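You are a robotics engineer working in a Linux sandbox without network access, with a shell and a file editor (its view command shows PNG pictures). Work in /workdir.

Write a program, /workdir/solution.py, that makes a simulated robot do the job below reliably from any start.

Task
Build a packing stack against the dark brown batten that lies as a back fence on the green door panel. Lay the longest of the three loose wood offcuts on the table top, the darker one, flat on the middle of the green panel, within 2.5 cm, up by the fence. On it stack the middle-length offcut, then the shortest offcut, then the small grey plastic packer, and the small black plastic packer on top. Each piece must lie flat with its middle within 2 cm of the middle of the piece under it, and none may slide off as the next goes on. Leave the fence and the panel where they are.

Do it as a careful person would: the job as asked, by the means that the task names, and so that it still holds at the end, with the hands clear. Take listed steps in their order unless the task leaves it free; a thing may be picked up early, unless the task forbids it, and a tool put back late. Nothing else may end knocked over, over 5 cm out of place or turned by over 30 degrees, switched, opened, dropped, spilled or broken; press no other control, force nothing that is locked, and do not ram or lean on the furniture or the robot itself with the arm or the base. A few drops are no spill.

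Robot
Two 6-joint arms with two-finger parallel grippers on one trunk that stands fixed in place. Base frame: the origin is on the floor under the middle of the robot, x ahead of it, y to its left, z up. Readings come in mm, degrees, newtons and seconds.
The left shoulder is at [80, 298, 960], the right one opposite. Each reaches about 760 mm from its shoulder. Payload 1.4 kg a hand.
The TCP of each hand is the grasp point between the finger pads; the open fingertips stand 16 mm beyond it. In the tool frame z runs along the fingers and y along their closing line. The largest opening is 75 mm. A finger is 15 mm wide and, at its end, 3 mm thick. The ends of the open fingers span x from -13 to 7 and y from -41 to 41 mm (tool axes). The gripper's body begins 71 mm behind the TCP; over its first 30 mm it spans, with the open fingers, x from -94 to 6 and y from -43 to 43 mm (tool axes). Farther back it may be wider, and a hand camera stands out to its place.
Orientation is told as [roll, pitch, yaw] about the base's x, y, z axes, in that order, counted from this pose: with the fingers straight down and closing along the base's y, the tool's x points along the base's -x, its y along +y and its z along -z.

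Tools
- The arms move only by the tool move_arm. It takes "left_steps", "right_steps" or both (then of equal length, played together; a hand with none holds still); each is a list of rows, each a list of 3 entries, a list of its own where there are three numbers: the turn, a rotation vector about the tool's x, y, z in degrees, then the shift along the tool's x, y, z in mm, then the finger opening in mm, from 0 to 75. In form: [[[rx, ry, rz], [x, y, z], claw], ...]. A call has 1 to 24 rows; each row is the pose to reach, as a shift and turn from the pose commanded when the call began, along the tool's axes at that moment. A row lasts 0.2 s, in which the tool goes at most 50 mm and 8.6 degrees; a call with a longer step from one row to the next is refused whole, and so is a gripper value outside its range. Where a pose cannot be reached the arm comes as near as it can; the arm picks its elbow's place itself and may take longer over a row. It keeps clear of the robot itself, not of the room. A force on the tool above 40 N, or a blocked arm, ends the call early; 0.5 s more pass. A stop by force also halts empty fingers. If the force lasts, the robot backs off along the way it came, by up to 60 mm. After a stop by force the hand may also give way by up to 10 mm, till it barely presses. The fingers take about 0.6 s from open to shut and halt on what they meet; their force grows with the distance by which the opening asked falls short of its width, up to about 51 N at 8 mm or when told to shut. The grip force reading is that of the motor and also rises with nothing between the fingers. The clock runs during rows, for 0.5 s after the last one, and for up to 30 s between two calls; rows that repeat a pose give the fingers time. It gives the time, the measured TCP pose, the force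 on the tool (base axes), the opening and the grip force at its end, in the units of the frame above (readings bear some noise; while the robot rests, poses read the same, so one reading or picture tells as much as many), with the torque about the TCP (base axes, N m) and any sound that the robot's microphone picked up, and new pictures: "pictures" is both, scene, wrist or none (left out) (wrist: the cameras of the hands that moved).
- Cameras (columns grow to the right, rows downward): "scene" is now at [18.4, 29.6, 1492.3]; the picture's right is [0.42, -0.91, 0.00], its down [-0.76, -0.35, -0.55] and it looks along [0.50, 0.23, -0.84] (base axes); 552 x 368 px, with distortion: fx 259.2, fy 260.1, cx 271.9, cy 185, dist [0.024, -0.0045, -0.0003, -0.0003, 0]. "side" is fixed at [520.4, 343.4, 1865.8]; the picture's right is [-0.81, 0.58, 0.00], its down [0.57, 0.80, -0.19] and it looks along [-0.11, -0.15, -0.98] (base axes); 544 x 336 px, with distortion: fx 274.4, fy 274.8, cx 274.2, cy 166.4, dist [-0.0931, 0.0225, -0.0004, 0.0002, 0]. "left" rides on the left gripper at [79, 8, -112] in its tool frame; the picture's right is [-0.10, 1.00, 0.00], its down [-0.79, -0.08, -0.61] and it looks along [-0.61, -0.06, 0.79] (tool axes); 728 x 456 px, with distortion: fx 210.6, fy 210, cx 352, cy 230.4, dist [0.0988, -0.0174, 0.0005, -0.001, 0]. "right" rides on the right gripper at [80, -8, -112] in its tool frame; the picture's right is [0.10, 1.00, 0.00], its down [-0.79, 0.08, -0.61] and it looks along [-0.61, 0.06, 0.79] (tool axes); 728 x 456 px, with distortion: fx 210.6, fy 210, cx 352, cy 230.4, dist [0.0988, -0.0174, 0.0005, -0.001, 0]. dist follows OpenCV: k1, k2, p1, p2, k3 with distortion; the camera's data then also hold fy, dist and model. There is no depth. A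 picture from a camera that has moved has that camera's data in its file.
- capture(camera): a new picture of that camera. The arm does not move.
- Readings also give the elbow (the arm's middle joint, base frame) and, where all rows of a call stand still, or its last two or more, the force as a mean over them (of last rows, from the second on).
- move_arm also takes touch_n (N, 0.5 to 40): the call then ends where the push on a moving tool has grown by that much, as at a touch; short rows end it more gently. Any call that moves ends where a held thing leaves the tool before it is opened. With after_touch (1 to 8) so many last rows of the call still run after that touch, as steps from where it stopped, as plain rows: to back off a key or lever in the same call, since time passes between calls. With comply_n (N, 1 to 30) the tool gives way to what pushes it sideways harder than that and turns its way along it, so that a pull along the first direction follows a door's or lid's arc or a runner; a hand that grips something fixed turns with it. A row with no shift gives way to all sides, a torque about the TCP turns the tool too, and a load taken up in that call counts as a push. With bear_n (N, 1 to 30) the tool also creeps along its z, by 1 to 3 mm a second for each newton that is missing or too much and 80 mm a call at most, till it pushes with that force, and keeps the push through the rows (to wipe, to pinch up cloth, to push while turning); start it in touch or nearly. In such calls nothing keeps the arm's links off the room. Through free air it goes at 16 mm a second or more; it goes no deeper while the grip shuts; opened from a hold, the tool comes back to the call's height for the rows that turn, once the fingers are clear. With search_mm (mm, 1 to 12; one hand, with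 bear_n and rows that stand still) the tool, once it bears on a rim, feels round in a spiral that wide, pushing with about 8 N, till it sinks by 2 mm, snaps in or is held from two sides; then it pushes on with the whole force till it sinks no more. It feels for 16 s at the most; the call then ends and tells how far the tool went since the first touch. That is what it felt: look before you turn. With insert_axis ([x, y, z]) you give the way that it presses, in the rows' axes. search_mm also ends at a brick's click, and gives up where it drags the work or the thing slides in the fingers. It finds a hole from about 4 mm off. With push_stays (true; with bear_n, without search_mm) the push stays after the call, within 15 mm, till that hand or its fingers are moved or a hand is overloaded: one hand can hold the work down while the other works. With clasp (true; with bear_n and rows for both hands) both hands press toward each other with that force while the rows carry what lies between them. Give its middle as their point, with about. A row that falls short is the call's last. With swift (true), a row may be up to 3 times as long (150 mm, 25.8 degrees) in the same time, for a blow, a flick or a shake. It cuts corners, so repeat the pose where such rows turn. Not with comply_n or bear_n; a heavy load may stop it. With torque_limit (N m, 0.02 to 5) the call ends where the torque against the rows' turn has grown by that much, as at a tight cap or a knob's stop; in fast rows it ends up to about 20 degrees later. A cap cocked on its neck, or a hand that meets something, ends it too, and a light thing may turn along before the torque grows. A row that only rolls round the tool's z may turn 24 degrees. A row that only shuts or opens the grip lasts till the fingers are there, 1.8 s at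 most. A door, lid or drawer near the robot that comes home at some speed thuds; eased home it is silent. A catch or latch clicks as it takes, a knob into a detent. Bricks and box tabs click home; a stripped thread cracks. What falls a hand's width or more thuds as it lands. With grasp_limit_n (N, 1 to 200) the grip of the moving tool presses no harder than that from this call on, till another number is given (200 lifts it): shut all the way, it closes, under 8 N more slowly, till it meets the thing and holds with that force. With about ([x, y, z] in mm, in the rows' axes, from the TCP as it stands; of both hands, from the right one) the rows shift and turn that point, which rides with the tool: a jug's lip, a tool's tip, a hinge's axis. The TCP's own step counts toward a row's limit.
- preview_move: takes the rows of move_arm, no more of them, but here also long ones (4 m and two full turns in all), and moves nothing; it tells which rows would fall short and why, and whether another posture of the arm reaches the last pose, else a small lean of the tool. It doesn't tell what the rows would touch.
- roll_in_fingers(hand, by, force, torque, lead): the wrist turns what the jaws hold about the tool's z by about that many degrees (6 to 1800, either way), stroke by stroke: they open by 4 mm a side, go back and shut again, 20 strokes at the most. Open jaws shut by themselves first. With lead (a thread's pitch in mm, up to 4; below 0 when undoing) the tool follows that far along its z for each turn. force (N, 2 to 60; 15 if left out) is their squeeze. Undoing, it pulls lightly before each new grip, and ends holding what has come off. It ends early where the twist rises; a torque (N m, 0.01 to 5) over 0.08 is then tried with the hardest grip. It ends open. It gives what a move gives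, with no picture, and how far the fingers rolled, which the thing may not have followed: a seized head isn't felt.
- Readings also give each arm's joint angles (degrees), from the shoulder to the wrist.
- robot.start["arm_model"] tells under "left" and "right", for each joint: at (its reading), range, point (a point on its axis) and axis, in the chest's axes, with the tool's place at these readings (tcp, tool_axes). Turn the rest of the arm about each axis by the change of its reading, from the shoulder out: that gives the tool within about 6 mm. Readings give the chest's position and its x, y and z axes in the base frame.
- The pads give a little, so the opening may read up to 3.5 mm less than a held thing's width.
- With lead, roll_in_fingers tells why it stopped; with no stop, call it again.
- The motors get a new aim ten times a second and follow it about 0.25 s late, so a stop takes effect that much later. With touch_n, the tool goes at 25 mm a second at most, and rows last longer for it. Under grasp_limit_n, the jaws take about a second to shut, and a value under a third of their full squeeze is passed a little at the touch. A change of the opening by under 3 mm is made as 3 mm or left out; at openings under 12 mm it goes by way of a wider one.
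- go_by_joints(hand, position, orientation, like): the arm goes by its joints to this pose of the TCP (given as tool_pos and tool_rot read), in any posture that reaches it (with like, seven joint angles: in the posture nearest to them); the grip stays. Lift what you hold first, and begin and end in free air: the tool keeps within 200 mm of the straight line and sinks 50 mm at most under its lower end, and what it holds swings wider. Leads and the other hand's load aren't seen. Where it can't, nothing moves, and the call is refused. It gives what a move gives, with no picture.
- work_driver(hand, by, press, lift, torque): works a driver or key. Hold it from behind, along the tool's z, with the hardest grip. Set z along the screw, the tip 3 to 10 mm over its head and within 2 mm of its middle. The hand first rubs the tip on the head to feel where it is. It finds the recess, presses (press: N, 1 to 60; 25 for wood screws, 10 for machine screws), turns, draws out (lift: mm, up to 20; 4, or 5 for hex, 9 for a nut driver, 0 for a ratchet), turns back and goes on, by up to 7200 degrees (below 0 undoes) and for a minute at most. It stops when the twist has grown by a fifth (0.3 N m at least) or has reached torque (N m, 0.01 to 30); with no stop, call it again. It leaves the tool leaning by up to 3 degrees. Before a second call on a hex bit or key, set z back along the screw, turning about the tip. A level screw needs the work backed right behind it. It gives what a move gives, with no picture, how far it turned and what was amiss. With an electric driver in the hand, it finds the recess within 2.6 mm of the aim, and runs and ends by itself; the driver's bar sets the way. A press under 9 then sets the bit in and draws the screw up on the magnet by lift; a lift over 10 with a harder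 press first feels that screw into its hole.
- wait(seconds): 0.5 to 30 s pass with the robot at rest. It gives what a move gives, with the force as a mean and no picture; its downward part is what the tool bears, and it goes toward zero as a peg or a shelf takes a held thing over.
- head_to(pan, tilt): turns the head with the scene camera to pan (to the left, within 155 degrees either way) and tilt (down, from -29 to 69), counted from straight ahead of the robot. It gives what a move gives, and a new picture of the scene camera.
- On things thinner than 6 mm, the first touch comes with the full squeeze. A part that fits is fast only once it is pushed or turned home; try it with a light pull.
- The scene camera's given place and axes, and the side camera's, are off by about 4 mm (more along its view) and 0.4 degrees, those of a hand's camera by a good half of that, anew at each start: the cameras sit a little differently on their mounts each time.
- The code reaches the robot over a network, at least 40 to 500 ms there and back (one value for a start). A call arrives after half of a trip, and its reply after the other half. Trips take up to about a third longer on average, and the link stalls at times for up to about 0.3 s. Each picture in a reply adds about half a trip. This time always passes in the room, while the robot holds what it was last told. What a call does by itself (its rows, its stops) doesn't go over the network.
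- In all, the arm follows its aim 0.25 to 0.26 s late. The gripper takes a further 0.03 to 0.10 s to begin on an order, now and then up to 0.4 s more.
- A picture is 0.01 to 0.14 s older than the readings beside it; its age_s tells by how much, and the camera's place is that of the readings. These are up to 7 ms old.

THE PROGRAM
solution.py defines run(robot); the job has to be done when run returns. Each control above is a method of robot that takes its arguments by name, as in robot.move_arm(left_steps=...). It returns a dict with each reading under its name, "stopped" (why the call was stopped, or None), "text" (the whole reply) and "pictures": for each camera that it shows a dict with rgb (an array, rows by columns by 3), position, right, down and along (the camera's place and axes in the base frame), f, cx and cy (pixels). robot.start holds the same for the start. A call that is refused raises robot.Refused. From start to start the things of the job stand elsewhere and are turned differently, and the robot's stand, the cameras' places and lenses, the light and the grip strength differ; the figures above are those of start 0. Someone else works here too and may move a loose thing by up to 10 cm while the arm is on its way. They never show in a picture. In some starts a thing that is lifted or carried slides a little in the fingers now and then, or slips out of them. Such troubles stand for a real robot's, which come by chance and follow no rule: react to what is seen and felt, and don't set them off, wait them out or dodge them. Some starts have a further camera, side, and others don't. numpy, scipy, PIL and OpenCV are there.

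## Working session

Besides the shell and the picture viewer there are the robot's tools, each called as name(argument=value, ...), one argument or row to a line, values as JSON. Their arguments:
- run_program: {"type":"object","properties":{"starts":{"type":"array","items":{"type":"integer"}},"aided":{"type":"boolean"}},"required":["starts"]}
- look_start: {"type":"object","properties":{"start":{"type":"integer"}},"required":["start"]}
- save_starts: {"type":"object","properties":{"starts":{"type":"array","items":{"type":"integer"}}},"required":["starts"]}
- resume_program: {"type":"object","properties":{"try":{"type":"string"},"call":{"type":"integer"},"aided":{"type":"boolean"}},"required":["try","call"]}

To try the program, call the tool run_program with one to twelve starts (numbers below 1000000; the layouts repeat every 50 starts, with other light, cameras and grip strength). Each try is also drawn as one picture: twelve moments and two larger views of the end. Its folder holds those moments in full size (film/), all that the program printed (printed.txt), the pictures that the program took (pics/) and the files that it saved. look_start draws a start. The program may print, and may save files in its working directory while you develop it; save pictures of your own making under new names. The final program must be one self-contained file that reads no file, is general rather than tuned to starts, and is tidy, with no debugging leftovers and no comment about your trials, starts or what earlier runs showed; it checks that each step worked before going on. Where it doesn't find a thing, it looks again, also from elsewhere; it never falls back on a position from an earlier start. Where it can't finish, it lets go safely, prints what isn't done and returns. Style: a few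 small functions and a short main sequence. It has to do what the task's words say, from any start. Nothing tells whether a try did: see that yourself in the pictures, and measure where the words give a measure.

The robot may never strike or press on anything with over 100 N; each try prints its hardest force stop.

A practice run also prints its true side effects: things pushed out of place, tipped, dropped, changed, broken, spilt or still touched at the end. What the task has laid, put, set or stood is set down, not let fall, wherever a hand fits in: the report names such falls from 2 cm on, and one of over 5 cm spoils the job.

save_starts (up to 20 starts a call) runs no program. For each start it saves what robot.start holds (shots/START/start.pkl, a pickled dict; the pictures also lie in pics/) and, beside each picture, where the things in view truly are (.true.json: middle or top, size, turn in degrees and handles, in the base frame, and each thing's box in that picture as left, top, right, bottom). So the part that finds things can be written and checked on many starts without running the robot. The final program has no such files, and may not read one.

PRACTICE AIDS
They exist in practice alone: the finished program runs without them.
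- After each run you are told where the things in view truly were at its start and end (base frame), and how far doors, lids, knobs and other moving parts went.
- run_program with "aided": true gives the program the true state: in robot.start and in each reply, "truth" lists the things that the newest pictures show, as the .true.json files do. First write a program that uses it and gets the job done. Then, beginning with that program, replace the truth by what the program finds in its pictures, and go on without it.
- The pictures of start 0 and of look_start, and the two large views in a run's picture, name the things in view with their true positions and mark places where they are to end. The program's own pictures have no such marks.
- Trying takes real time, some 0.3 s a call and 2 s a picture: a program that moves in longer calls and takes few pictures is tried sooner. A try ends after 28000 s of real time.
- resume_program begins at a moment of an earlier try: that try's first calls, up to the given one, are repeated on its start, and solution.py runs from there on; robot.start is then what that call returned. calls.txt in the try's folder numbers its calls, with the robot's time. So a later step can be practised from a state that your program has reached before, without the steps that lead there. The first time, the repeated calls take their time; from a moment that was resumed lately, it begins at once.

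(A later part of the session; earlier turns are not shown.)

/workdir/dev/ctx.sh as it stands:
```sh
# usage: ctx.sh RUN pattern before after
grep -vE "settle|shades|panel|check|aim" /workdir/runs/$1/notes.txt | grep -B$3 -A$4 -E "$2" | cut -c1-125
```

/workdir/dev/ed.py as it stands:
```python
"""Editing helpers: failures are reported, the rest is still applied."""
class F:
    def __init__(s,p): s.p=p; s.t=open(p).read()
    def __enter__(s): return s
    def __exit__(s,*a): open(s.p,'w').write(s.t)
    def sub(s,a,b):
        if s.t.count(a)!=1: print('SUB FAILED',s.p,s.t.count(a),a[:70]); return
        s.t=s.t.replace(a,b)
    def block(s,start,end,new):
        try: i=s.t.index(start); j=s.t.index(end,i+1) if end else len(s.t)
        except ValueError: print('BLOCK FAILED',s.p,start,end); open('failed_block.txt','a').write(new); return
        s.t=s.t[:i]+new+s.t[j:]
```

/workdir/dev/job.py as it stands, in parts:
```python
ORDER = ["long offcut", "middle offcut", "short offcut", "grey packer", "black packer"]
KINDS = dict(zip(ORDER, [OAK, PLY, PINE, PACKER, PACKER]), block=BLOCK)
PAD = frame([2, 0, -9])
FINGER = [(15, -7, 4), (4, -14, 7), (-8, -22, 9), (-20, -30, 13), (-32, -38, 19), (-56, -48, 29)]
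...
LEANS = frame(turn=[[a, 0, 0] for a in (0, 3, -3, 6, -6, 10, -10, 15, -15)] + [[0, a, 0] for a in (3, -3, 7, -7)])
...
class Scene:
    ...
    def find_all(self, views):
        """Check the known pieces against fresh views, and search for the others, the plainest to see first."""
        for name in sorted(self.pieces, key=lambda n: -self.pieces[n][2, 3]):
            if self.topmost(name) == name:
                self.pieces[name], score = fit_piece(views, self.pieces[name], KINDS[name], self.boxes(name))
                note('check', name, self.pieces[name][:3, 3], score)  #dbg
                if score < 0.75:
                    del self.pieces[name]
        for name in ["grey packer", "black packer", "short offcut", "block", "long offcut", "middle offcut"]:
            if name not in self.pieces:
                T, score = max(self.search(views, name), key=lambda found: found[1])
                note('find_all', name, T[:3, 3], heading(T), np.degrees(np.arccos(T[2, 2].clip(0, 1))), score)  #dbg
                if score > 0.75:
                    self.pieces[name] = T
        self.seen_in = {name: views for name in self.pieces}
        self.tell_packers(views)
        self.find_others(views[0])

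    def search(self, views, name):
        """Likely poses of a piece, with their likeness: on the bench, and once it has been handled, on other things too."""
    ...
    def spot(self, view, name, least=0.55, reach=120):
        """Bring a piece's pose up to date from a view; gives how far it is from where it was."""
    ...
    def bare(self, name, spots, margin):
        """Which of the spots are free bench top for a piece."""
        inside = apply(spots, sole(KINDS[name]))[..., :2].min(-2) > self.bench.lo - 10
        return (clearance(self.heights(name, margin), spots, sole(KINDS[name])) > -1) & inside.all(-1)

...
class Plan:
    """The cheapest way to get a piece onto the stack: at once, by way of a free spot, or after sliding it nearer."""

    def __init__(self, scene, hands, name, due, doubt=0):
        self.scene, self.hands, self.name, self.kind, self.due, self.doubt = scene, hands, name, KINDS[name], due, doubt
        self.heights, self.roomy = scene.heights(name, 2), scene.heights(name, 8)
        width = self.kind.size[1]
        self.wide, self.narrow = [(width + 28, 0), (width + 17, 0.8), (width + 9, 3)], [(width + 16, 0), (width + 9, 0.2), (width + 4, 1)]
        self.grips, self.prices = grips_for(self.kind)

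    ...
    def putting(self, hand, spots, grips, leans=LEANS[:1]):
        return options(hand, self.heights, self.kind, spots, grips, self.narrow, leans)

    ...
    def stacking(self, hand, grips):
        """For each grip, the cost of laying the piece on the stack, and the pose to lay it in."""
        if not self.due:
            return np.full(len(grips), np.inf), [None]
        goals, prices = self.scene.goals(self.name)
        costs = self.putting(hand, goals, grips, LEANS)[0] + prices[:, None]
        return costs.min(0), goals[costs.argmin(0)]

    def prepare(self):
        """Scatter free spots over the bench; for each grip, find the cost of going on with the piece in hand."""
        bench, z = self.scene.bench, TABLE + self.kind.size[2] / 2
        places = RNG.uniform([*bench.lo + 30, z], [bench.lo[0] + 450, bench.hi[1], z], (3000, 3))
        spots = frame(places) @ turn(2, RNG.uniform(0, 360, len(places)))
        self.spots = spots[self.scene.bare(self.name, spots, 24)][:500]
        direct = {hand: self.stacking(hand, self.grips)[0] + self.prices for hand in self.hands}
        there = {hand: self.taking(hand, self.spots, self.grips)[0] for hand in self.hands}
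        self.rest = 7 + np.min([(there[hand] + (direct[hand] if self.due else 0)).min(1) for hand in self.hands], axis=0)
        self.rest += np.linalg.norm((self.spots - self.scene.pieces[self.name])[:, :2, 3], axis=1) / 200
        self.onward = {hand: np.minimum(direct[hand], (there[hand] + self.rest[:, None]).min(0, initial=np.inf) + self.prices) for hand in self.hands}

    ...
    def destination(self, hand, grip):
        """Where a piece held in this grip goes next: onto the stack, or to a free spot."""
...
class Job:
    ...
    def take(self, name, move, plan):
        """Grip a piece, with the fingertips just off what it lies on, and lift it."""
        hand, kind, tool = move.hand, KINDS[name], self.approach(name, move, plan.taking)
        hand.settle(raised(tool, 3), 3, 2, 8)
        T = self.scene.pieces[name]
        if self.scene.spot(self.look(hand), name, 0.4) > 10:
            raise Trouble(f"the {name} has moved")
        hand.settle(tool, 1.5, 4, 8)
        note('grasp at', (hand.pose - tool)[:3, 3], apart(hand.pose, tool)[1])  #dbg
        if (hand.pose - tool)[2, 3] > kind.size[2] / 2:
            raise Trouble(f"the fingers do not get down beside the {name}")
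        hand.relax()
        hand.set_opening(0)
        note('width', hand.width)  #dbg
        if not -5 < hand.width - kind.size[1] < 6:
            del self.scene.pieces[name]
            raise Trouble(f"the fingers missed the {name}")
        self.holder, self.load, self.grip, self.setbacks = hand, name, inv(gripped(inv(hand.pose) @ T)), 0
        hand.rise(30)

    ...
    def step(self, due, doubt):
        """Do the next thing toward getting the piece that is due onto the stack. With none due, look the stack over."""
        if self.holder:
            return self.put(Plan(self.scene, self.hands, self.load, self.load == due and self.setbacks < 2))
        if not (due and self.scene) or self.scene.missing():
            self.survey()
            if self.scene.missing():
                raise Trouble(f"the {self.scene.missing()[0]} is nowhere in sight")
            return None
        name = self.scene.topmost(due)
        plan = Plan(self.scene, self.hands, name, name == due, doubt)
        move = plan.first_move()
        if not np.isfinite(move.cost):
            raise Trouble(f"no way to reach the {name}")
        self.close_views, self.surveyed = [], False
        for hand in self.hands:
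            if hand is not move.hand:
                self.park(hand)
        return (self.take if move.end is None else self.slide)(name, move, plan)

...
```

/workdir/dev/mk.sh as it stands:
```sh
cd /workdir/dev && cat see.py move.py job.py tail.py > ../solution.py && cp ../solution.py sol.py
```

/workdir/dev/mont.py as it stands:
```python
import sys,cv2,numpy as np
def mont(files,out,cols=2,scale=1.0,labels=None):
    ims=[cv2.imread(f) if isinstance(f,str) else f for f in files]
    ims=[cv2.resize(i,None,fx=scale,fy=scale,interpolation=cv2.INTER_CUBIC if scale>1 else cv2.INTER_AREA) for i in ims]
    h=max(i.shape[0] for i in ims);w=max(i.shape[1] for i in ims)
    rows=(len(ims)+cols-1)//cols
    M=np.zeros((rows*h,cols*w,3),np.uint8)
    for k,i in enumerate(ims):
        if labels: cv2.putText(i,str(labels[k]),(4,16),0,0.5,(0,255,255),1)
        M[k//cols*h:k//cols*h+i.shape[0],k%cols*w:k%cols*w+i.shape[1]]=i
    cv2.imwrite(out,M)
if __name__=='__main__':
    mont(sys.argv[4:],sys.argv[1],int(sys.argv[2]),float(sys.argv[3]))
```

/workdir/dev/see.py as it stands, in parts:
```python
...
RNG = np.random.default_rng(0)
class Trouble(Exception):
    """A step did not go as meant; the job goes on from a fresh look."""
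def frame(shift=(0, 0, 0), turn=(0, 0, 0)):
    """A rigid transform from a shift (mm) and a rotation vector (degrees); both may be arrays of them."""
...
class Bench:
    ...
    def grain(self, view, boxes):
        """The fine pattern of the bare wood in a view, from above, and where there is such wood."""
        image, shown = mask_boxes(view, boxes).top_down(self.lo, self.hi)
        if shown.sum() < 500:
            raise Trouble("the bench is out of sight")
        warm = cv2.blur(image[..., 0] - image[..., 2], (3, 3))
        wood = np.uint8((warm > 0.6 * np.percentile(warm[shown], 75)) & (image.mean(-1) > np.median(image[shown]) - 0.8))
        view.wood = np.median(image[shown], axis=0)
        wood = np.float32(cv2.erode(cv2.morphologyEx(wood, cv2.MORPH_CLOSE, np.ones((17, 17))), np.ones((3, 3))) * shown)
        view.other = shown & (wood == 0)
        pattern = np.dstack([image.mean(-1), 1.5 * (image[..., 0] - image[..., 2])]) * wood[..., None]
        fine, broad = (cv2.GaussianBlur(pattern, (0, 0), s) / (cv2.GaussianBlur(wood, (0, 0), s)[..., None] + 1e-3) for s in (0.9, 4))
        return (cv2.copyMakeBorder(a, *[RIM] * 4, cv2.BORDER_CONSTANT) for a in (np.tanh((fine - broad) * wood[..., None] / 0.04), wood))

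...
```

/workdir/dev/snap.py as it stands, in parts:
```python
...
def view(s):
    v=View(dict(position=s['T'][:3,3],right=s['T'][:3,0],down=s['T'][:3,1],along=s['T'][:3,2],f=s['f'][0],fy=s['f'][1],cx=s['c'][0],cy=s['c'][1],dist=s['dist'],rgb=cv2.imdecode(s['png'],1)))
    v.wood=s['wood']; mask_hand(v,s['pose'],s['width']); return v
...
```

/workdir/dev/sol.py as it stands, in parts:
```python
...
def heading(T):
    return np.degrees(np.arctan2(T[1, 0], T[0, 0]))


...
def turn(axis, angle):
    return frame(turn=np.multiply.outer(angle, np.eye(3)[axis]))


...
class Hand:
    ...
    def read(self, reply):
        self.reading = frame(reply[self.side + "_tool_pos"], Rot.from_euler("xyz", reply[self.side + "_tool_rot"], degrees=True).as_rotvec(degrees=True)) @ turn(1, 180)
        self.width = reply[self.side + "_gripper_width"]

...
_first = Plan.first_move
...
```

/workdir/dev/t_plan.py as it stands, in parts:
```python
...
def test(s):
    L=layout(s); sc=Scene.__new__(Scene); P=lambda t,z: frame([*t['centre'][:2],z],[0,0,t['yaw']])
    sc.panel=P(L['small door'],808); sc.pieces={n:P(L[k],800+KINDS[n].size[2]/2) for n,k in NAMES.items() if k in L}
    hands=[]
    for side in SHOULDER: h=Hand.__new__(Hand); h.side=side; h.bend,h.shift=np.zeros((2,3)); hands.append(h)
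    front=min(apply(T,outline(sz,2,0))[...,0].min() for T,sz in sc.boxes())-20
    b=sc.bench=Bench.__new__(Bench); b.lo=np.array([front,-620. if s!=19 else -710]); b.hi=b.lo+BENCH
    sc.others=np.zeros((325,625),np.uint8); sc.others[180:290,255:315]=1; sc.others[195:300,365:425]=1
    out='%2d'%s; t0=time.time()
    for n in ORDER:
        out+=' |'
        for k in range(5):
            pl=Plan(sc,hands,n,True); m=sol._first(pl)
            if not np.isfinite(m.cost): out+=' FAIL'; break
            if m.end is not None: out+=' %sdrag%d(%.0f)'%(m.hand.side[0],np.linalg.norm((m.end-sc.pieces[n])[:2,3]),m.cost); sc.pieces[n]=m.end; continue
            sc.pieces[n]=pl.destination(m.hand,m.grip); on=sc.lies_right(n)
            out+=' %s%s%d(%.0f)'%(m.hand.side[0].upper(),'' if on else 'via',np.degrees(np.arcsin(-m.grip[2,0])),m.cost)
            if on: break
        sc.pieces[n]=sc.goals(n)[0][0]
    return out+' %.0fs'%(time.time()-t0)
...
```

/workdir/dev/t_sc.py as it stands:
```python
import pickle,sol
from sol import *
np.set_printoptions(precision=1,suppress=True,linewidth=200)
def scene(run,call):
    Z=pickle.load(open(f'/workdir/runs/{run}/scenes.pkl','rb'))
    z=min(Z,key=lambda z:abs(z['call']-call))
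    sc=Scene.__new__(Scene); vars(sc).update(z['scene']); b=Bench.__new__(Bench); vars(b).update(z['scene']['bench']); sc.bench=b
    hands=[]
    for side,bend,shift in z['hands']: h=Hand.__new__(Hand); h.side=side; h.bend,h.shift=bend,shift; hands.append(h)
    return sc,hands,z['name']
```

```bash
cd /workdir/dev; export OMP_NUM_THREADS=1 OPENBLAS_NUM_THREADS=1; cat > margins.py <<'E'
import sys,glob,re,numpy as np
for d in sorted(glob.glob(f'/workdir/runs/{sys.argv[1]}_*'),key=lambda d:int(d.split('start')[1])):
    N=open(d+'/notes.txt').read().split('\n')
    last=lambda l: float(l.split()[-1])
    fa=[l for l in N if 'find_all' in l]
    blk=min([last(l) for l in fa if 'block' in l] or [9]); pcs=min([last(l) for l in fa if 'block' not in l])
    chk=min([last(l) for l in N if '] check' in l and 'block' not in l] or [9]); cb=min([last(l) for l in N if '] check block' in l] or [9])
    sh=[eval(l.split('shades ')[1]) for l in N if 'shades' in l]
    sp=[max(eval(l[l.rindex('['):])) for l in N if '] spot' in l]
    laid=[max(eval(N[i-1][N[i-1].rindex('['):])) for i,l in enumerate(N) if 'LAID' in l]
    look=min(float(l.split()[4]) for l in N if '] look' in l)
    g=[float(re.search(r'\[([^\]]*)\] [\d.]+$',l)[1].split()[2]) for l in N if 'grasp at' in l]
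    r=[float(re.search(r'release at \[([^\]]*)\]',l)[1].split()[2]) for l in N if 'release at' in l]
    print(d.split('start')[1].rjust(3),'blk %.2f/%.2f pcs %.2f chk %.2f spot %.2f laid %.2f look %.2f'%(blk,cb,pcs,chk,min(sp),min(laid or [9]),look),'shade',[round(sum(s),1) for s in sh],'gz %.1f..%.1f rz %.1f..%.1f'%(min(g),max(g),min(r),max(r)),'T%d'%sum('TROUBLE' in l for l in N),'%.0fs'%last(N[-1]))
E
python3 margins.py 014; for r in 19:"out of sight" 26:"has moved" 1:"do not get" 2:"has moved" 10:"has moved"; do echo == ${r%%:*}; sh ctx.sh 014_start${r%%:*} "${r#*:}" 4 1; done
```

```text
  1 blk 1.87/1.78 pcs 1.29 chk 1.79 spot 0.94 laid 1.54 look 0.50 shade [-1.9] gz -0.9..7.6 rz 0.3..2.8 T1 1000s
  2 blk 1.49/1.33 pcs 1.29 chk 1.41 spot 0.81 laid 1.36 look 0.58 shade [-1.2, 1.1, 2.2] gz -1.2..2.1 rz -0.6..1.0 T3 1358s
  4 blk 1.02/0.97 pcs 1.25 chk 1.65 spot 0.98 laid 1.23 look 0.54 shade [-1.8] gz -1.8..-0.1 rz -0.6..0.5 T0 1002s
  5 blk 1.12/1.06 pcs 1.31 chk 1.66 spot 0.91 laid 0.96 look 0.61 shade [-2.1] gz -2.2..1.4 rz -0.4..1.0 T0 1012s
  7 blk 1.78/1.90 pcs 1.15 chk 1.78 spot 0.92 laid 1.22 look 0.57 shade [-0.7] gz -1.4..-0.0 rz -0.8..0.7 T0 990s
  9 blk 1.11/1.00 pcs 1.27 chk 1.53 spot 0.97 laid 1.12 look 0.57 shade [-1.7] gz -0.3..0.8 rz -0.1..1.0 T0 1047s
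 10 blk 1.06/0.96 pcs 1.38 chk 1.67 spot 0.81 laid 1.34 look 0.54 shade [-1.2] gz -1.2..-0.7 rz -1.4..2.3 T1 919s
 11 blk 1.06/0.82 pcs 1.02 chk 1.62 spot 0.85 laid 1.25 look 0.49 shade [-2.2] gz -1.0..0.9 rz 0.2..2.6 T0 921s
 12 blk 1.03/1.00 pcs 1.02 chk 1.79 spot 1.08 laid 1.39 look 0.59 shade [-1.1] gz -0.4..0.6 rz -0.5..1.4 T0 936s
 13 blk 1.11/1.23 pcs 1.31 chk 1.63 spot 1.03 laid 1.63 look 0.55 shade [-1.0] gz -1.6..0.0 rz -0.6..2.9 T0 939s
 19 blk 0.96/0.95 pcs 1.23 chk 1.26 spot 0.45 laid 0.90 look 0.00 shade [-1.1, 0.9, 1.8] gz -0.6..1.3 rz -0.9..2.9 T3 1787s
 26 blk 1.10/1.03 pcs 1.36 chk 1.55 spot 0.95 laid 1.19 look 0.62 shade [-0.9] gz 0.0..0.7 rz -0.5..0.9 T2 1121s
== 19
[178 466] look right 0.70 [536.1 102.8 890.9] [ 3.6 -0.3 -3.7] [10.7  1.8 -6. ] 1.92
[178 466] spot long offcut [-0.   0.1  0. ] 30.64 [1.28, 0.09, 0.53]
[180 470] look right 0.74 [534.6 101.1 856. ] [-0.1  0.4 -0.6] [10.6  2.2 -6.6] 2.03
[180 470] spot long offcut [-0.2 -0.2  0. ] 30.65 [0.98, 0.38, 0.25, 0.08]
[183 476] TROUBLE the bench is out of sight
[186 480] look right 0.70 [538.  106.1 909.6] [-1.   0.3  0.5] [ 9.7  2.6 -6.3] 2.16
== 26
[107 231] look right 0.67 [ 388.9 -310.9  893.6] [-0.4 -2.2  1.3] [-2.2  1.3 -0.9] 4.59
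[107 231] spot short offcut [ 0.9 -0.5  0. ] 90.02 [1.37, 0.13, 0.04]
[110 235] look right 0.67 [ 388.5 -308.5  860.4] [ 0.3 -0.1 -0.5] [-2.   1.1 -1.3] 4.54
[110 235] spot short offcut [ 17.3 -29.6   0. ] 88.66 [0.36, 0.1, 1.01, 0.17]
[110 235] TROUBLE the short offcut has moved
[113 240] look right 0.65 [ 388.2 -309.1  920.7] [-0.5  0.8 -0.2] [-2.5  1.9 -1.5] 4.59
[113 240] moves short offcut [(inf, 'left', False), (0.2, 'right', False)]
[116 252] look right 0.77 [ 402.8 -329.1  891.4] [1.2 2.  0.1] [ 5.1  5.1 -0.6] 3.63
[116 252] spot short offcut [ -0.7 -35.7   0. ] 88.48 [0.46, 1.95, 0.42, 1.95]
[116 252] TROUBLE the short offcut has moved
[119 257] look right 0.83 [ 404.3 -326.4  923.1] [-0.  -0.7 -0.6] [ 5.   4.4 -1.2] 3.74
== 1
[156 291] spot black packer [0.2 0.1 0. ] 90.25 [1.71, 0.07, 0.06]
[163 300] look right 0.71 [ 599.7 -249.9  822.9] [ 0.7 -0.6 -0.5] [11.  -2.7  4. ] 4.03
[163 300] spot black packer [ 0.1 -0.   0. ] 90.23 [1.63, 0.18, 0.08]
[167 308] grasp at [ 5.2 -0.4  7.6] 2.61
[167 308] TROUBLE the fingers do not get down beside the black packer
[170 311] look right 0.74 [ 606.7 -249.9  919.6] [-0.4 -0.5  1.7] [10.4 -3.2  6.9] 4.05
== 2
[115 302] LAID middle offcut [382.8 -94.1 844.5] True
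[115 302] moves short offcut [(3.8, 'left', False), (0.0, 'right', False)]
[121 320] look right 0.58 [ 315.6 -331.9  890.7] [ 5.  -1.7 -0.2] [10.9 -3.5  1.6] 3.33
[121 320] spot short offcut [ 49.8 -59.2   0. ] 89.98 [0.53, 0.96, 1.7, 0.51]
[121 320] TROUBLE the short offcut has moved
[124 325] look right 0.66 [ 317.1 -333.7  919.1] [-0.2  0.3 -0.4] [10.8 -3.2  1.1] 3.32
== 10
[20 83] look left 0.75 [418.2 310.6 894.4] [-1.6  0.6  0.9] [-1.9  6.7 -2. ] 3.17
[20 83] spot long offcut [ 0.1 -0.2  0. ] 89.97 [1.52, 0.04, 0.37]
[24 88] look left 0.70 [418.  310.8 862.2] [-0.5  1.8 -0.6] [-2.4  8.5 -2.6] 3.30
[24 88] spot long offcut [-65.1  13.5   0. ] 89.52 [0.37, 0.92, 0.68, 0.41]
[24 88] TROUBLE the long offcut has moved
[27 93] look left 0.82 [417.4 312.8 919.2] [ 0.5 -0.8 -0.2] [-1.9  7.8 -2.8] 3.34
```

```bash
cd /workdir/dev; export OMP_NUM_THREADS=1 OPENBLAS_NUM_THREADS=1; grep -E "TROUBLE|LAID|moves|find_all|destin|pulled" /workdir/runs/014_start19/notes.txt | cut -c1-140; grep -E "look \w+ 0\.[012]|spot.*\[0\.[0-6]" /workdir/runs/014_start19/notes.txt | cut -c1-140; python3 snap.py 014_start19; awk -F'[][ ]' '$2>=150 && $2<=190' /workdir/runs/014_start1/notes.txt | cut -c1-130
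```

```text
[17 53] find_all grey packer [ 790.4 -305.8  805. ] 90.34 0.00 2.19
[17 53] find_all black packer [ 714.6 -361.6  805. ] 90.05 0.00 1.94
[17 53] find_all short offcut [ 524.9 -294.4  809.5] 89.43 0.00 1.49
[17 53] find_all block [ 610.2 -505.   815. ] 18.20 0.00 0.96
[17 53] find_all long offcut [564.6 225.3 809.5] 90.19 0.00 1.39
[17 53] find_all middle offcut [711.6 344.9 809.5] 90.93 0.00 1.23
[17 53] moves long offcut [(12.9, 'left', False), (inf, 'right', False), (17.1, 'left', True), (20.9, 'right', True)]
[32 109] destination [558.2 223.9 809.5] 103.11
[48 131] LAID long offcut [558.1 222.8 809.5] False
[48 131] moves long offcut [(13.9, 'left', False), (inf, 'right', False), (18.2, 'left', True), (22.7, 'right', True)]
[59 149] destination [557.1 198.8 809.5] 98.86
[74 169] LAID long offcut [556.4 199.9 809.5] False
[74 169] moves long offcut [(29.4, 'left', False), (inf, 'right', False), (33.7, 'left', True), (37.9, 'right', True)]
[86 190] destination [598.3 125.4 809.5] -166.04
[87 196] TROUBLE the left arm stopped: stopped in row 19 (left hand): the held thing left the tool; the commanded pose is now the measured o
[105 251] find_all long offcut [554.9 184.9 809.5] 144.67 0.00 1.34
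[105 251] moves long offcut [(15.9, 'left', False), (inf, 'right', False), (inf, 'left', True), (inf, 'right', True)]
[117 304] destination [591.2 138.9 809.5] -149.24
[133 331] LAID long offcut [593.4 140.2 809.5] False
[133 331] moves long offcut [(13.6, 'left', False), (5.0, 'right', False)]
[155 374] destination [652.4 -15.4 825.5] -166.73
[156 376] TROUBLE the right arm stopped: stopped in row 4 (right hand): the held thing left the tool; the commanded pose is now the measured
[175 429] find_all long offcut [579.3 129.3 809.5] 30.85 0.00 1.53
[175 429] moves long offcut [(31.7, 'left', False), (4.5, 'right', False)]
[183 476] TROUBLE the bench is out of sight
[186 480] moves long offcut [(18.7, 'left', False), (5.4, 'right', False)]
[203 507] destination [652.7 -15.5 825.5] 13.29
[219 532] LAID long offcut [650.5 -17.6 825.5] True
[219 532] moves middle offcut [(inf, 'left', False), (inf, 'right', False), (13.3, 'left', True), (inf, 'right', True)]
[234 569] pulled [-161.9   -2.5    5.2] 9.45
[237 573] moves middle offcut [(6.5, 'left', False), (inf, 'right', False), (10.8, 'left', True), (inf, 'right', True)]
[254 609] destination [650.5 -17.6 844.5] 12.87
[275 644] LAID middle offcut [649.8 -20.7 844.5] True
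[275 644] moves short offcut [(inf, 'left', False), (2.8, 'right', False)]
[290 677] destination [649.8 -20.7 863.5] 13.24
[307 706] LAID short offcut [657.1 -17.2 863.5] True
[307 706] moves grey packer [(inf, 'left', False), (inf, 'right', False), (inf, 'left', True), (9.8, 'right', True)]
[318 733] pulled [-139.9    1.1   -0.2] 6.91
[321 737] moves grey packer [(inf, 'left', False), (3.3, 'right', False)]
[336 770] destination [657.1 -17.2 878. ] -167.01
[349 793] LAID grey packer [658.4 -15.2 878. ] True
[349 793] moves black packer [(inf, 'left', False), (inf, 'right', False), (inf, 'left', True), (16.6, 'right', True)]
[366 829] pulled [-193.5  -47.9  -10.6] 5.26
[369 834] moves black packer [(inf, 'left', False), (inf, 'right', False), (inf, 'left', True), (11.4, 'right', True)]
[383 866] pulled [-199.8   -0.     1.1] 8.41
[386 870] moves black packer [(inf, 'left', False), (3.7, 'right', False)]
[399 900] destination [658.4 -15.2 888. ] -166.13
[419 932] LAID black packer [661.5 -15.7 888. ] True
[74 169] spot long offcut [0.1 1.8 0. ] 98.74 [1.01, 0.1]
[81 182] look left 0.00 [547.5 250.1 820.8] [ 0.  0. -0.] [10.8  8.9 -2.5] 2.01
[81 182] spot long offcut [-0.  -0.5  0. ] 98.58 [0.45, 0.06, 0.06, 0.1]
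[112 296] spot long offcut [-0.3  0.2  0. ] 144.21 [0.55, 0.05, 0.05, 0.04]
[149 365] look right 0.00 [546.1 110.9 816.8] [0. 0. 0.] [10.5  2.8 -6.9] 2.05
[149 365] spot long offcut [ 0.1 -0.1  0. ] -148.86 [0.53, 0.1, 0.11, 0.06]
[155 374] look right 0.00 [542.2 108.  833.6] [ 0. -0.  0.] [10.4  2.8 -6.8] 2.05
[195 495] look right 0.00 [534.4 103.4 821.7] [0. 0. 0.] [ 8.4  3.5 -5.8] 1.94
[195 495] spot long offcut [-0.3  0.1  0. ] 30.80 [0.69, 0.37, 0.11, 0.13]
[203 507] look right 0.00 [530.9 101.  834.9] [0. 0. 0.] [ 8.4  3.4 -5.7] 1.94
[250 603] look left 0.00 [537.4 299.2 818. ] [0. 0. 0.] [11.1  8.8 -1.6] 2.74
[286 670] look right 0.00 [ 524.8 -304.6  818.7] [ 0. -0.  0.] [11.1  6.9  1.2] 1.20
[286 670] spot short offcut [-0.2  1.2  0. ] 90.10 [0.59, 0.06, 0.1, 0.07]
[349 793] spot grey packer [0.6 1.7 0. ] -166.13 [1.76]
[369 834] spot black packer [172.   45.2   0. ] 91.87 [0.18, 0.87, 0.56, 0.54]
[375 848] spot black packer [0.1 0.2 0. ] 90.65 [1.06, 0.07, 0.03]
9  oak[554,216,809,-90,0] sma[643,-26,808,13,0] ply[700,335,809,-90,0] pin[515,-300,809,-90,0] pac[703,-367,805,-90,0] pac[778,-312,805,-90,0] old[629,33,833,13,0]
15  san[600,-508,815,-160,0]
32  oak[551,216,833,-90,1]
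34  oak[545,217,839,-77,1]
40  oak[548,214,827,-77,0]
48  oak[548,213,809,-77,0]
59  oak[545,214,833,-77,1]
61  oak[549,194,853,-80,1]
64  oak[545,190,827,-81,0]
74  oak[545,190,809,-81,0]
86  oak[543,190,833,-81,1]
90  oak[545,176,809,-36,0]
117  oak[541,175,829,-36,1]
119  oak[581,131,847,29,1]
122  oak[580,128,829,31,1]
133  oak[582,131,809,31,0]
155  oak[576,126,823,31,2]
159  oak[569,121,809,31,0]
203  oak[564,117,823,31,2]
205  oak[638,-23,868,14,7]
209  oak[644,-23,841,13,5]
219  oak[643,-24,825,13,0]
237  ply[529,333,809,-91,0]
254  ply[529,333,835,-91,0]
257  ply[637,-13,873,-167,10]
264  ply[641,-28,872,-168,11]
275  ply[639,-27,844,-167,0]
290  pin[514,-300,833,-90,0]
293  pin[637,-32,883,-166,2]
298  pin[640,-26,876,-167,3]
307  pin[644,-24,863,-167,0]
321  pac[561,-366,805,-88,0]
336  pac[561,-366,831,-88,0]
338  pac[649,-25,917,12,6]
342  pac[646,-23,897,13,3]
349  pac[647,-23,878,13,0]
369  pac[757,-316,805,-89,0]
386  pac[553,-318,805,-89,0]
399  pac[553,-318,829,-89,1]
402  pac[650,-24,916,12,7]
409  pac[649,-20,910,14,4]
419  pin[645,-24,863,-167,0] pac[649,-22,878,13,0] pac[651,-23,888,14,0]
[152 282] look right 0.62 [ 453.9 -125.6  959.7] [ 0.4 -0.7  1. ] [10.5  0.3  7.7] 4.44
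[152 282] spot grey packer [0.6 0.3 0. ] -90.45 [1.54]
[152 282] LAID grey packer [ 454.4 -124.2  878. ] True
[152 282] moves black packer [(inf, 'left', False), (6.4, 'right', False), (inf, 'left', True), (8.9, 'right', True)]
[152 282] aim 6.43 [ 601.  -249.3  819.8] 64.00
[154 287] look right 0.68 [ 600.9 -247.2  885.3] [ 0.6 -0.8 -2.3] [11.1 -2.   5.9] 4.13
[154 287] spot black packer [-0.3  0.4  0. ] 90.44 [1.62, 0.17]
[154 287] aim 7.05 [ 600.7 -249.   819.8] 64.00
[154 287] settle [ 0.7  1.  31.2] 3.03 lead [ 0.1 -1.7 -5.3]
[155 291] settle [ 0.6 -0.2  0.9] 0.22 lead [-1.9 -1.2 -5.9]
[156 291] look right 0.77 [ 600.9 -250.   852.7] [-0.9 -0.1 -0.7] [10.3 -2.1  4.6] 4.13
[156 291] spot black packer [0.2 0.1 0. ] 90.25 [1.71, 0.07, 0.06]
[156 291] aim 7.62 [ 600.9 -248.8  819.8] 64.00
[156 291] settle [-0.9 -1.3 15.1] 0.24 lead [-1.4 -0.4 -5.9]
[157 295] settle [0.5 1.2 5.7] 0.47 lead [-1.1 -1.  -6.2]
[158 296] settle [-2.3  0.1 -8.4] 0.50 lead [-1.1 -1.2 -5.3]
[159 297] settle [-1.   0.5 -5.3] 0.89 lead [ 0.6 -1.7  1.6]
[160 298] settle [-1.4 -0.6 -4.9] 0.49 lead [ 1.7 -1.1  6.8]
[161 299] settle [ 1.1  0.2 17.3] 1.52 lead [ 2.8 -1.   9.8]
[162 300] settle [-0.9 -0.1  0.1] 0.12 lead [ 0.4 -0.9 -2.8]
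[163 300] look right 0.71 [ 599.7 -249.9  822.9] [ 0.7 -0.6 -0.5] [11.  -2.7  4. ] 4.03
[163 300] spot black packer [ 0.1 -0.   0. ] 90.23 [1.63, 0.18, 0.08]
[163 300] settle [-0.5 -1.7  2.6] 0.86 lead [ 0.7  0.1 -2.9]
[164 304] settle [0.9 0.5 1. ] 1.11 lead [-0.6  0.1 -3.9]
[165 305] settle [2.5 0.8 5.8] 1.91 lead [-0.9 -0.8 -1.3]
[166 306] settle [0.5 0.8 0. ] 1.01 lead [-1.5 -1.7 -4.6]
[167 308] grasp at [ 5.2 -0.4  7.6] 2.61
[167 308] TROUBLE the fingers do not get down beside the black packer
[170 311] look right 0.74 [ 606.7 -249.9  919.6] [-0.4 -0.5  1.7] [10.4 -3.2  6.9] 4.05
[170 311] moves black packer [(inf, 'left', False), (7.9, 'right', False), (inf, 'left', True), (9.1, 'right', True)]
[170 311] aim 7.33 [ 601.  -248.9  819.8] 64.00
[172 314] look right 0.76 [ 601.7 -250.1  887.9] [ 0.2 -0.5 -0.4] [10.8 -3.7  5.9] 4.10
[172 314] spot black packer [ 0.  -0.1  0. ] 90.08 [1.64]
[172 314] aim 7.37 [ 601.  -248.9  819.8] 64.00
[172 314] settle [ 0.8 -1.6 35.7] 2.79 lead [-0.7  1.5 -7.9]
[173 318] settle [ 0.8  0.4 -1. ] 0.29 lead [-0.6  1.2 -4.4]
[174 318] look right 0.79 [ 601.3 -249.7  851.1] [-0.3 -0.7 -1. ] [10.5 -4.4  4.4] 4.01
[174 318] spot black packer [-0.  0.  0.] 90.11 [1.71, 0.04, 0.04]
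[174 318] aim 7.57 [ 601.  -248.9  819.8] 64.00
[174 318] settle [-0.  -1.5 13.3] 0.07 lead [-0.1  2.3 -4.6]
[175 321] settle [3.3 1.1 9.5] 0.79 lead [-2.   1.3 -4.3]
[176 322] settle [-2.7 -0.8 -4.4] 0.35 lead [0.3 1.5 0.4]
[177 324] settle [-0.3  0.9 -0.1] 0.18 lead [-0.6  0.5 -4.1]
[177 324] settle [-0.3  0.9 13.9] 0.99 lead [-0.6  0.5 -4.1]
[178 325] settle [-0.3 -0.   1.4] 0.05 lead [-0.6  0.1 -5.4]
[179 325] look right 0.76 [ 600.1 -249.1  823.9] [ 0.9 -0.4  0.2] [11.5 -4.7  4.5] 4.01
[179 325] spot black packer [0. 0. 0.] 90.17 [1.58, 0.05, 0.04]
[179 325] settle [ 0.1 -0.6  4.3] 0.98 lead [-0.   0.3 -5.1]
[180 328] settle [1.2 0.6 0.2] 0.19 lead [-1.4 -0.2 -5.3]
[180 328] grasp at [1.2 0.6 0.2] 0.19
[182 330] width 35.30
[184 332] look right 0.73 [ 599.8 -249.5  845.8] [-0.4  0.2 -1. ] [11.  -4.4  3.7] 3.85
[184 332] load -0.22 1.61 1.25 1.25
[184 332] destination [ 454.4 -124.2  888. ] -90.45
[184 332] aim 0.13 [ 454.4 -126.6  905.5] 52.00
[187 342] look right 0.72 [ 453.8 -126.3  938.7] [1.2 2.3 1.7] [13.1  2.7  2.7] 3.62
[187 342] load -0.07 0.58 1.25 1.24
[187 342] aim 0.00 [ 454.4 -126.6  905.5] 52.00
[187 342] settle [0.6 2.6 8.9] 1.33 lead [0.4 0.  4.9]
[188 344] settle [-0.2  0.1  1.4] 0.22 lead [-0.2 -1.2 -7. ]
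[188 344] settle [-0.2  0.1  9.4] 0.22 lead [-0.2 -1.2 -7. ]
[189 345] settle [-0.1 -0.6  0.2] 0.24 lead [-0.4 -0.7 -7.3]
[190 345] look right 0.73 [ 452.9 -126.7  923.9] [ 0.2 -0.5 -0.3] [13.3  2.1  2.2] 3.73
[190 345] load 0.23 0.37 1.29 1.29
[190 345] aim 0.01 [ 454.4 -126.6  905.5] 52.00
[190 345] settle [-1.4 -0.6 12.1] 0.22 lead [ 1.  -1.1 -7.4]
```

```bash
cd /workdir/dev; export OMP_NUM_THREADS=1 OPENBLAS_NUM_THREADS=1; python3 - <<'E'
from t_sc import *
for call in (17,48,74):
    sc,hands,name=scene('014_start19',call)
    pl=Plan(sc,hands,name,True); m=sol._first(pl); now=sc.pieces[name]
    print(call,name,now[:3,3],m.cost,m.hand.side,m.grip[:3,3],'bench',sc.bench.lo,[ (h.bend,h.shift) for h in hands],len(pl.spots),np.isfinite(pl.rest).sum(),(pl.rest<20).sum())
    print('  direct',[np.sort(pl.stacking(h,pl.grips)[0]+pl.prices)[:5] for h in hands])
    for k in range(2):
        pl.prepare()
        c=pl.putting(m.hand,pl.spots,m.grip[None],LEANS[:5])[0][:,0]
        for i in np.argsort(c+pl.rest)[:3]: print('  ',pl.spots[i][:2,3],int(heading(pl.spots[i])),round(c[i],1),round(pl.rest[i],1))
E
```

```text
17 long offcut [564.6 225.3 809.5] 18.7598936302571 left [ 1.4  2.4 24.3] bench [ 497.8 -710.7] [(array([-0.4,  2.1,  1.3]), array([13.2,  7.7, -0.4])), (array([-0.5,  1.1, -0.4]), array([10.4,  4.8, -0.4]))] 482 86 23
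  direct [array([29.5, 29.5,  inf,  inf,  inf]), array([3.8, 3.8, 3.8, 3.8, 4.7])]
   [576.2 221.3] 95 0.0 36.6
   [553.  246.1] 93 0.0 36.6
   [564.1 200.4] 97 0.0 36.6
   [561.8 245.3] 121 0.0 36.6
   [554.8 252.8] 105 0.0 36.6
   [550.6 269.6] 115 0.0 36.7
48 long offcut [558.1 222.8 809.5] 12.426575874292707 left [ 5.  -0.  10.9] bench [ 497.8 -710.7] [(array([-0.3,  2.5,  0.3]), array([16.6, 10.1, -1.7])), (array([-0.5,  1.1, -0.4]), array([10.4,  4.8, -0.4]))] 500 88 27
  direct [array([29.3, 29.3,  inf,  inf,  inf]), array([3.8, 3.8, 3.8, 3.8, 4.7])]
   [555.5 238.3] 104 0.0 36.4
   [559.2 241.9] -108 0.0 36.4
   [543.4 207.6] 107 0.0 36.4
   [558.8 230.3] -115 0.0 36.3
   [557.1 235.9] 71 0.0 36.4
   [572.7 235.3] 104 0.0 36.4
74 long offcut [556.4 199.9 809.5] 18.02266054035128 left [ 6.2 -0.  10.4] bench [ 497.8 -710.7] [(array([-0.5,  2.3,  0.3]), array([16.8, 10.8, -2.6])), (array([-0.5,  1.1, -0.4]), array([10.4,  4.8, -0.4]))] 500 81 32
  direct [array([29.4, 29.4,  inf,  inf,  inf]), array([3.8, 3.8, 3.8, 3.8, 4.7])]
   [586.4 194.5] 112 0.0 36.6
   [538.7 226.6] 92 0.0 36.6
   [588.5 199.2] 103 0.0 36.6
   [581.9 198.3] 125 0.0 36.6
   [601.3 187.7] 153 0.0 36.7
   [602.9 209.7] 169 0.0 36.7
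```

```bash
cd /workdir/dev; python3 - <<'E'
from ed import F
with F('see.py') as s:
    s.sub('''        if shown.sum() < 500:
            raise Trouble("the bench is out of sight")
        warm = cv2.blur(image[..., 0] - image[..., 2], (3, 3))
        wood = np.uint8((warm > 0.6 * np.percentile(warm[shown], 75)) & (image.mean(-1) > np.median(image[shown]) - 0.8))
        view.wood = np.median(image[shown], axis=0)
''','''        warm = cv2.blur(image[..., 0] - image[..., 2], (3, 3))
        if shown.sum() > 1000:
            self.warmth, self.lightness, self.colour = np.percentile(warm[shown], 75), np.median(image[shown]), np.median(image[shown], axis=0)
        wood, view.wood = np.uint8((warm > 0.6 * self.warmth) & (image.mean(-1) > self.lightness - 0.8)), self.colour
''')
with F('job.py') as s:
    s.sub('''        T = self.scene.pieces[name]
        if self.scene.spot(self.look(hand), name, 0.4) > 10:
''','''        T, view = self.scene.pieces[name], self.look(hand)
        if view.placed and self.scene.spot(view, name, 0.4) > 10:
''')
    s.sub('''                if score < 0.75:
                    del''','''                if score < SURE[name]:
                    del''')
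    s.sub('''                if score > 0.75:
''','''                if score > SURE[name]:
''')
    s.sub('''PAD = frame''','''SURE = dict.fromkeys(ORDER, 0.75) | {"block": 0.55}
PAD = frame''')
    s.sub('''        places = RNG.uniform([*bench.lo + 30, z], [bench.lo[0] + 450, bench.hi[1], z], (3000, 3))
        spots = frame(places) @ turn(2, RNG.uniform(0, 360, len(places)))
        self.spots = spots[self.scene.bare(self.name, spots, 24)][:500]
''','''        places = np.random.default_rng(self.doubt).uniform([*bench.lo + 30, z, 0], [min(bench.lo[0] + 450, 680), bench.hi[1], z, 360], (4000, 4))
        spots = frame(places[:, :3]) @ turn(2, places[:, 3])
        self.spots = spots[self.scene.bare(self.name, spots, 24)][:700]
''')
    s.sub("self.load == due and self.setbacks < 2))","self.load == due and self.setbacks < 2, doubt))")
    s.sub("name, due, doubt=0):","name, due, doubt):")
E
sed -i 's/Plan(sc,hands,n,True)/Plan(sc,hands,n,True,0)/' t_plan.py; sh mk.sh; export OMP_NUM_THREADS=1 OPENBLAS_NUM_THREADS=1; python3 - <<'E'
from t_sc import *
import time
for call in (17,48,74,105):
    t=time.time();sc,hands,name=scene('014_start19',call)
    pl=Plan(sc,hands,name,True,0); m=sol._first(pl); now=sc.pieces[name]
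    e=Plan(sc,hands,name,True,0).destination(m.hand,m.grip)
    sc.pieces[name]=e; m2=sol._first(Plan(sc,hands,name,True,0))
    print(call,round(m.cost,1),m.hand.side,e[:2,3],int(heading(e)),round(m2.cost,1),m2.hand.side,round(time.time()-t))
E
```

```text
17 13.5 left [599.5 154. ] -142 5.0 right 1
48 13.5 left [599.5 154. ] -142 5.0 right 1
74 13.5 left [599.5 154. ] -142 5.0 right 1
105 13.2 left [599.5 154. ] -142 4.8 right 1
```

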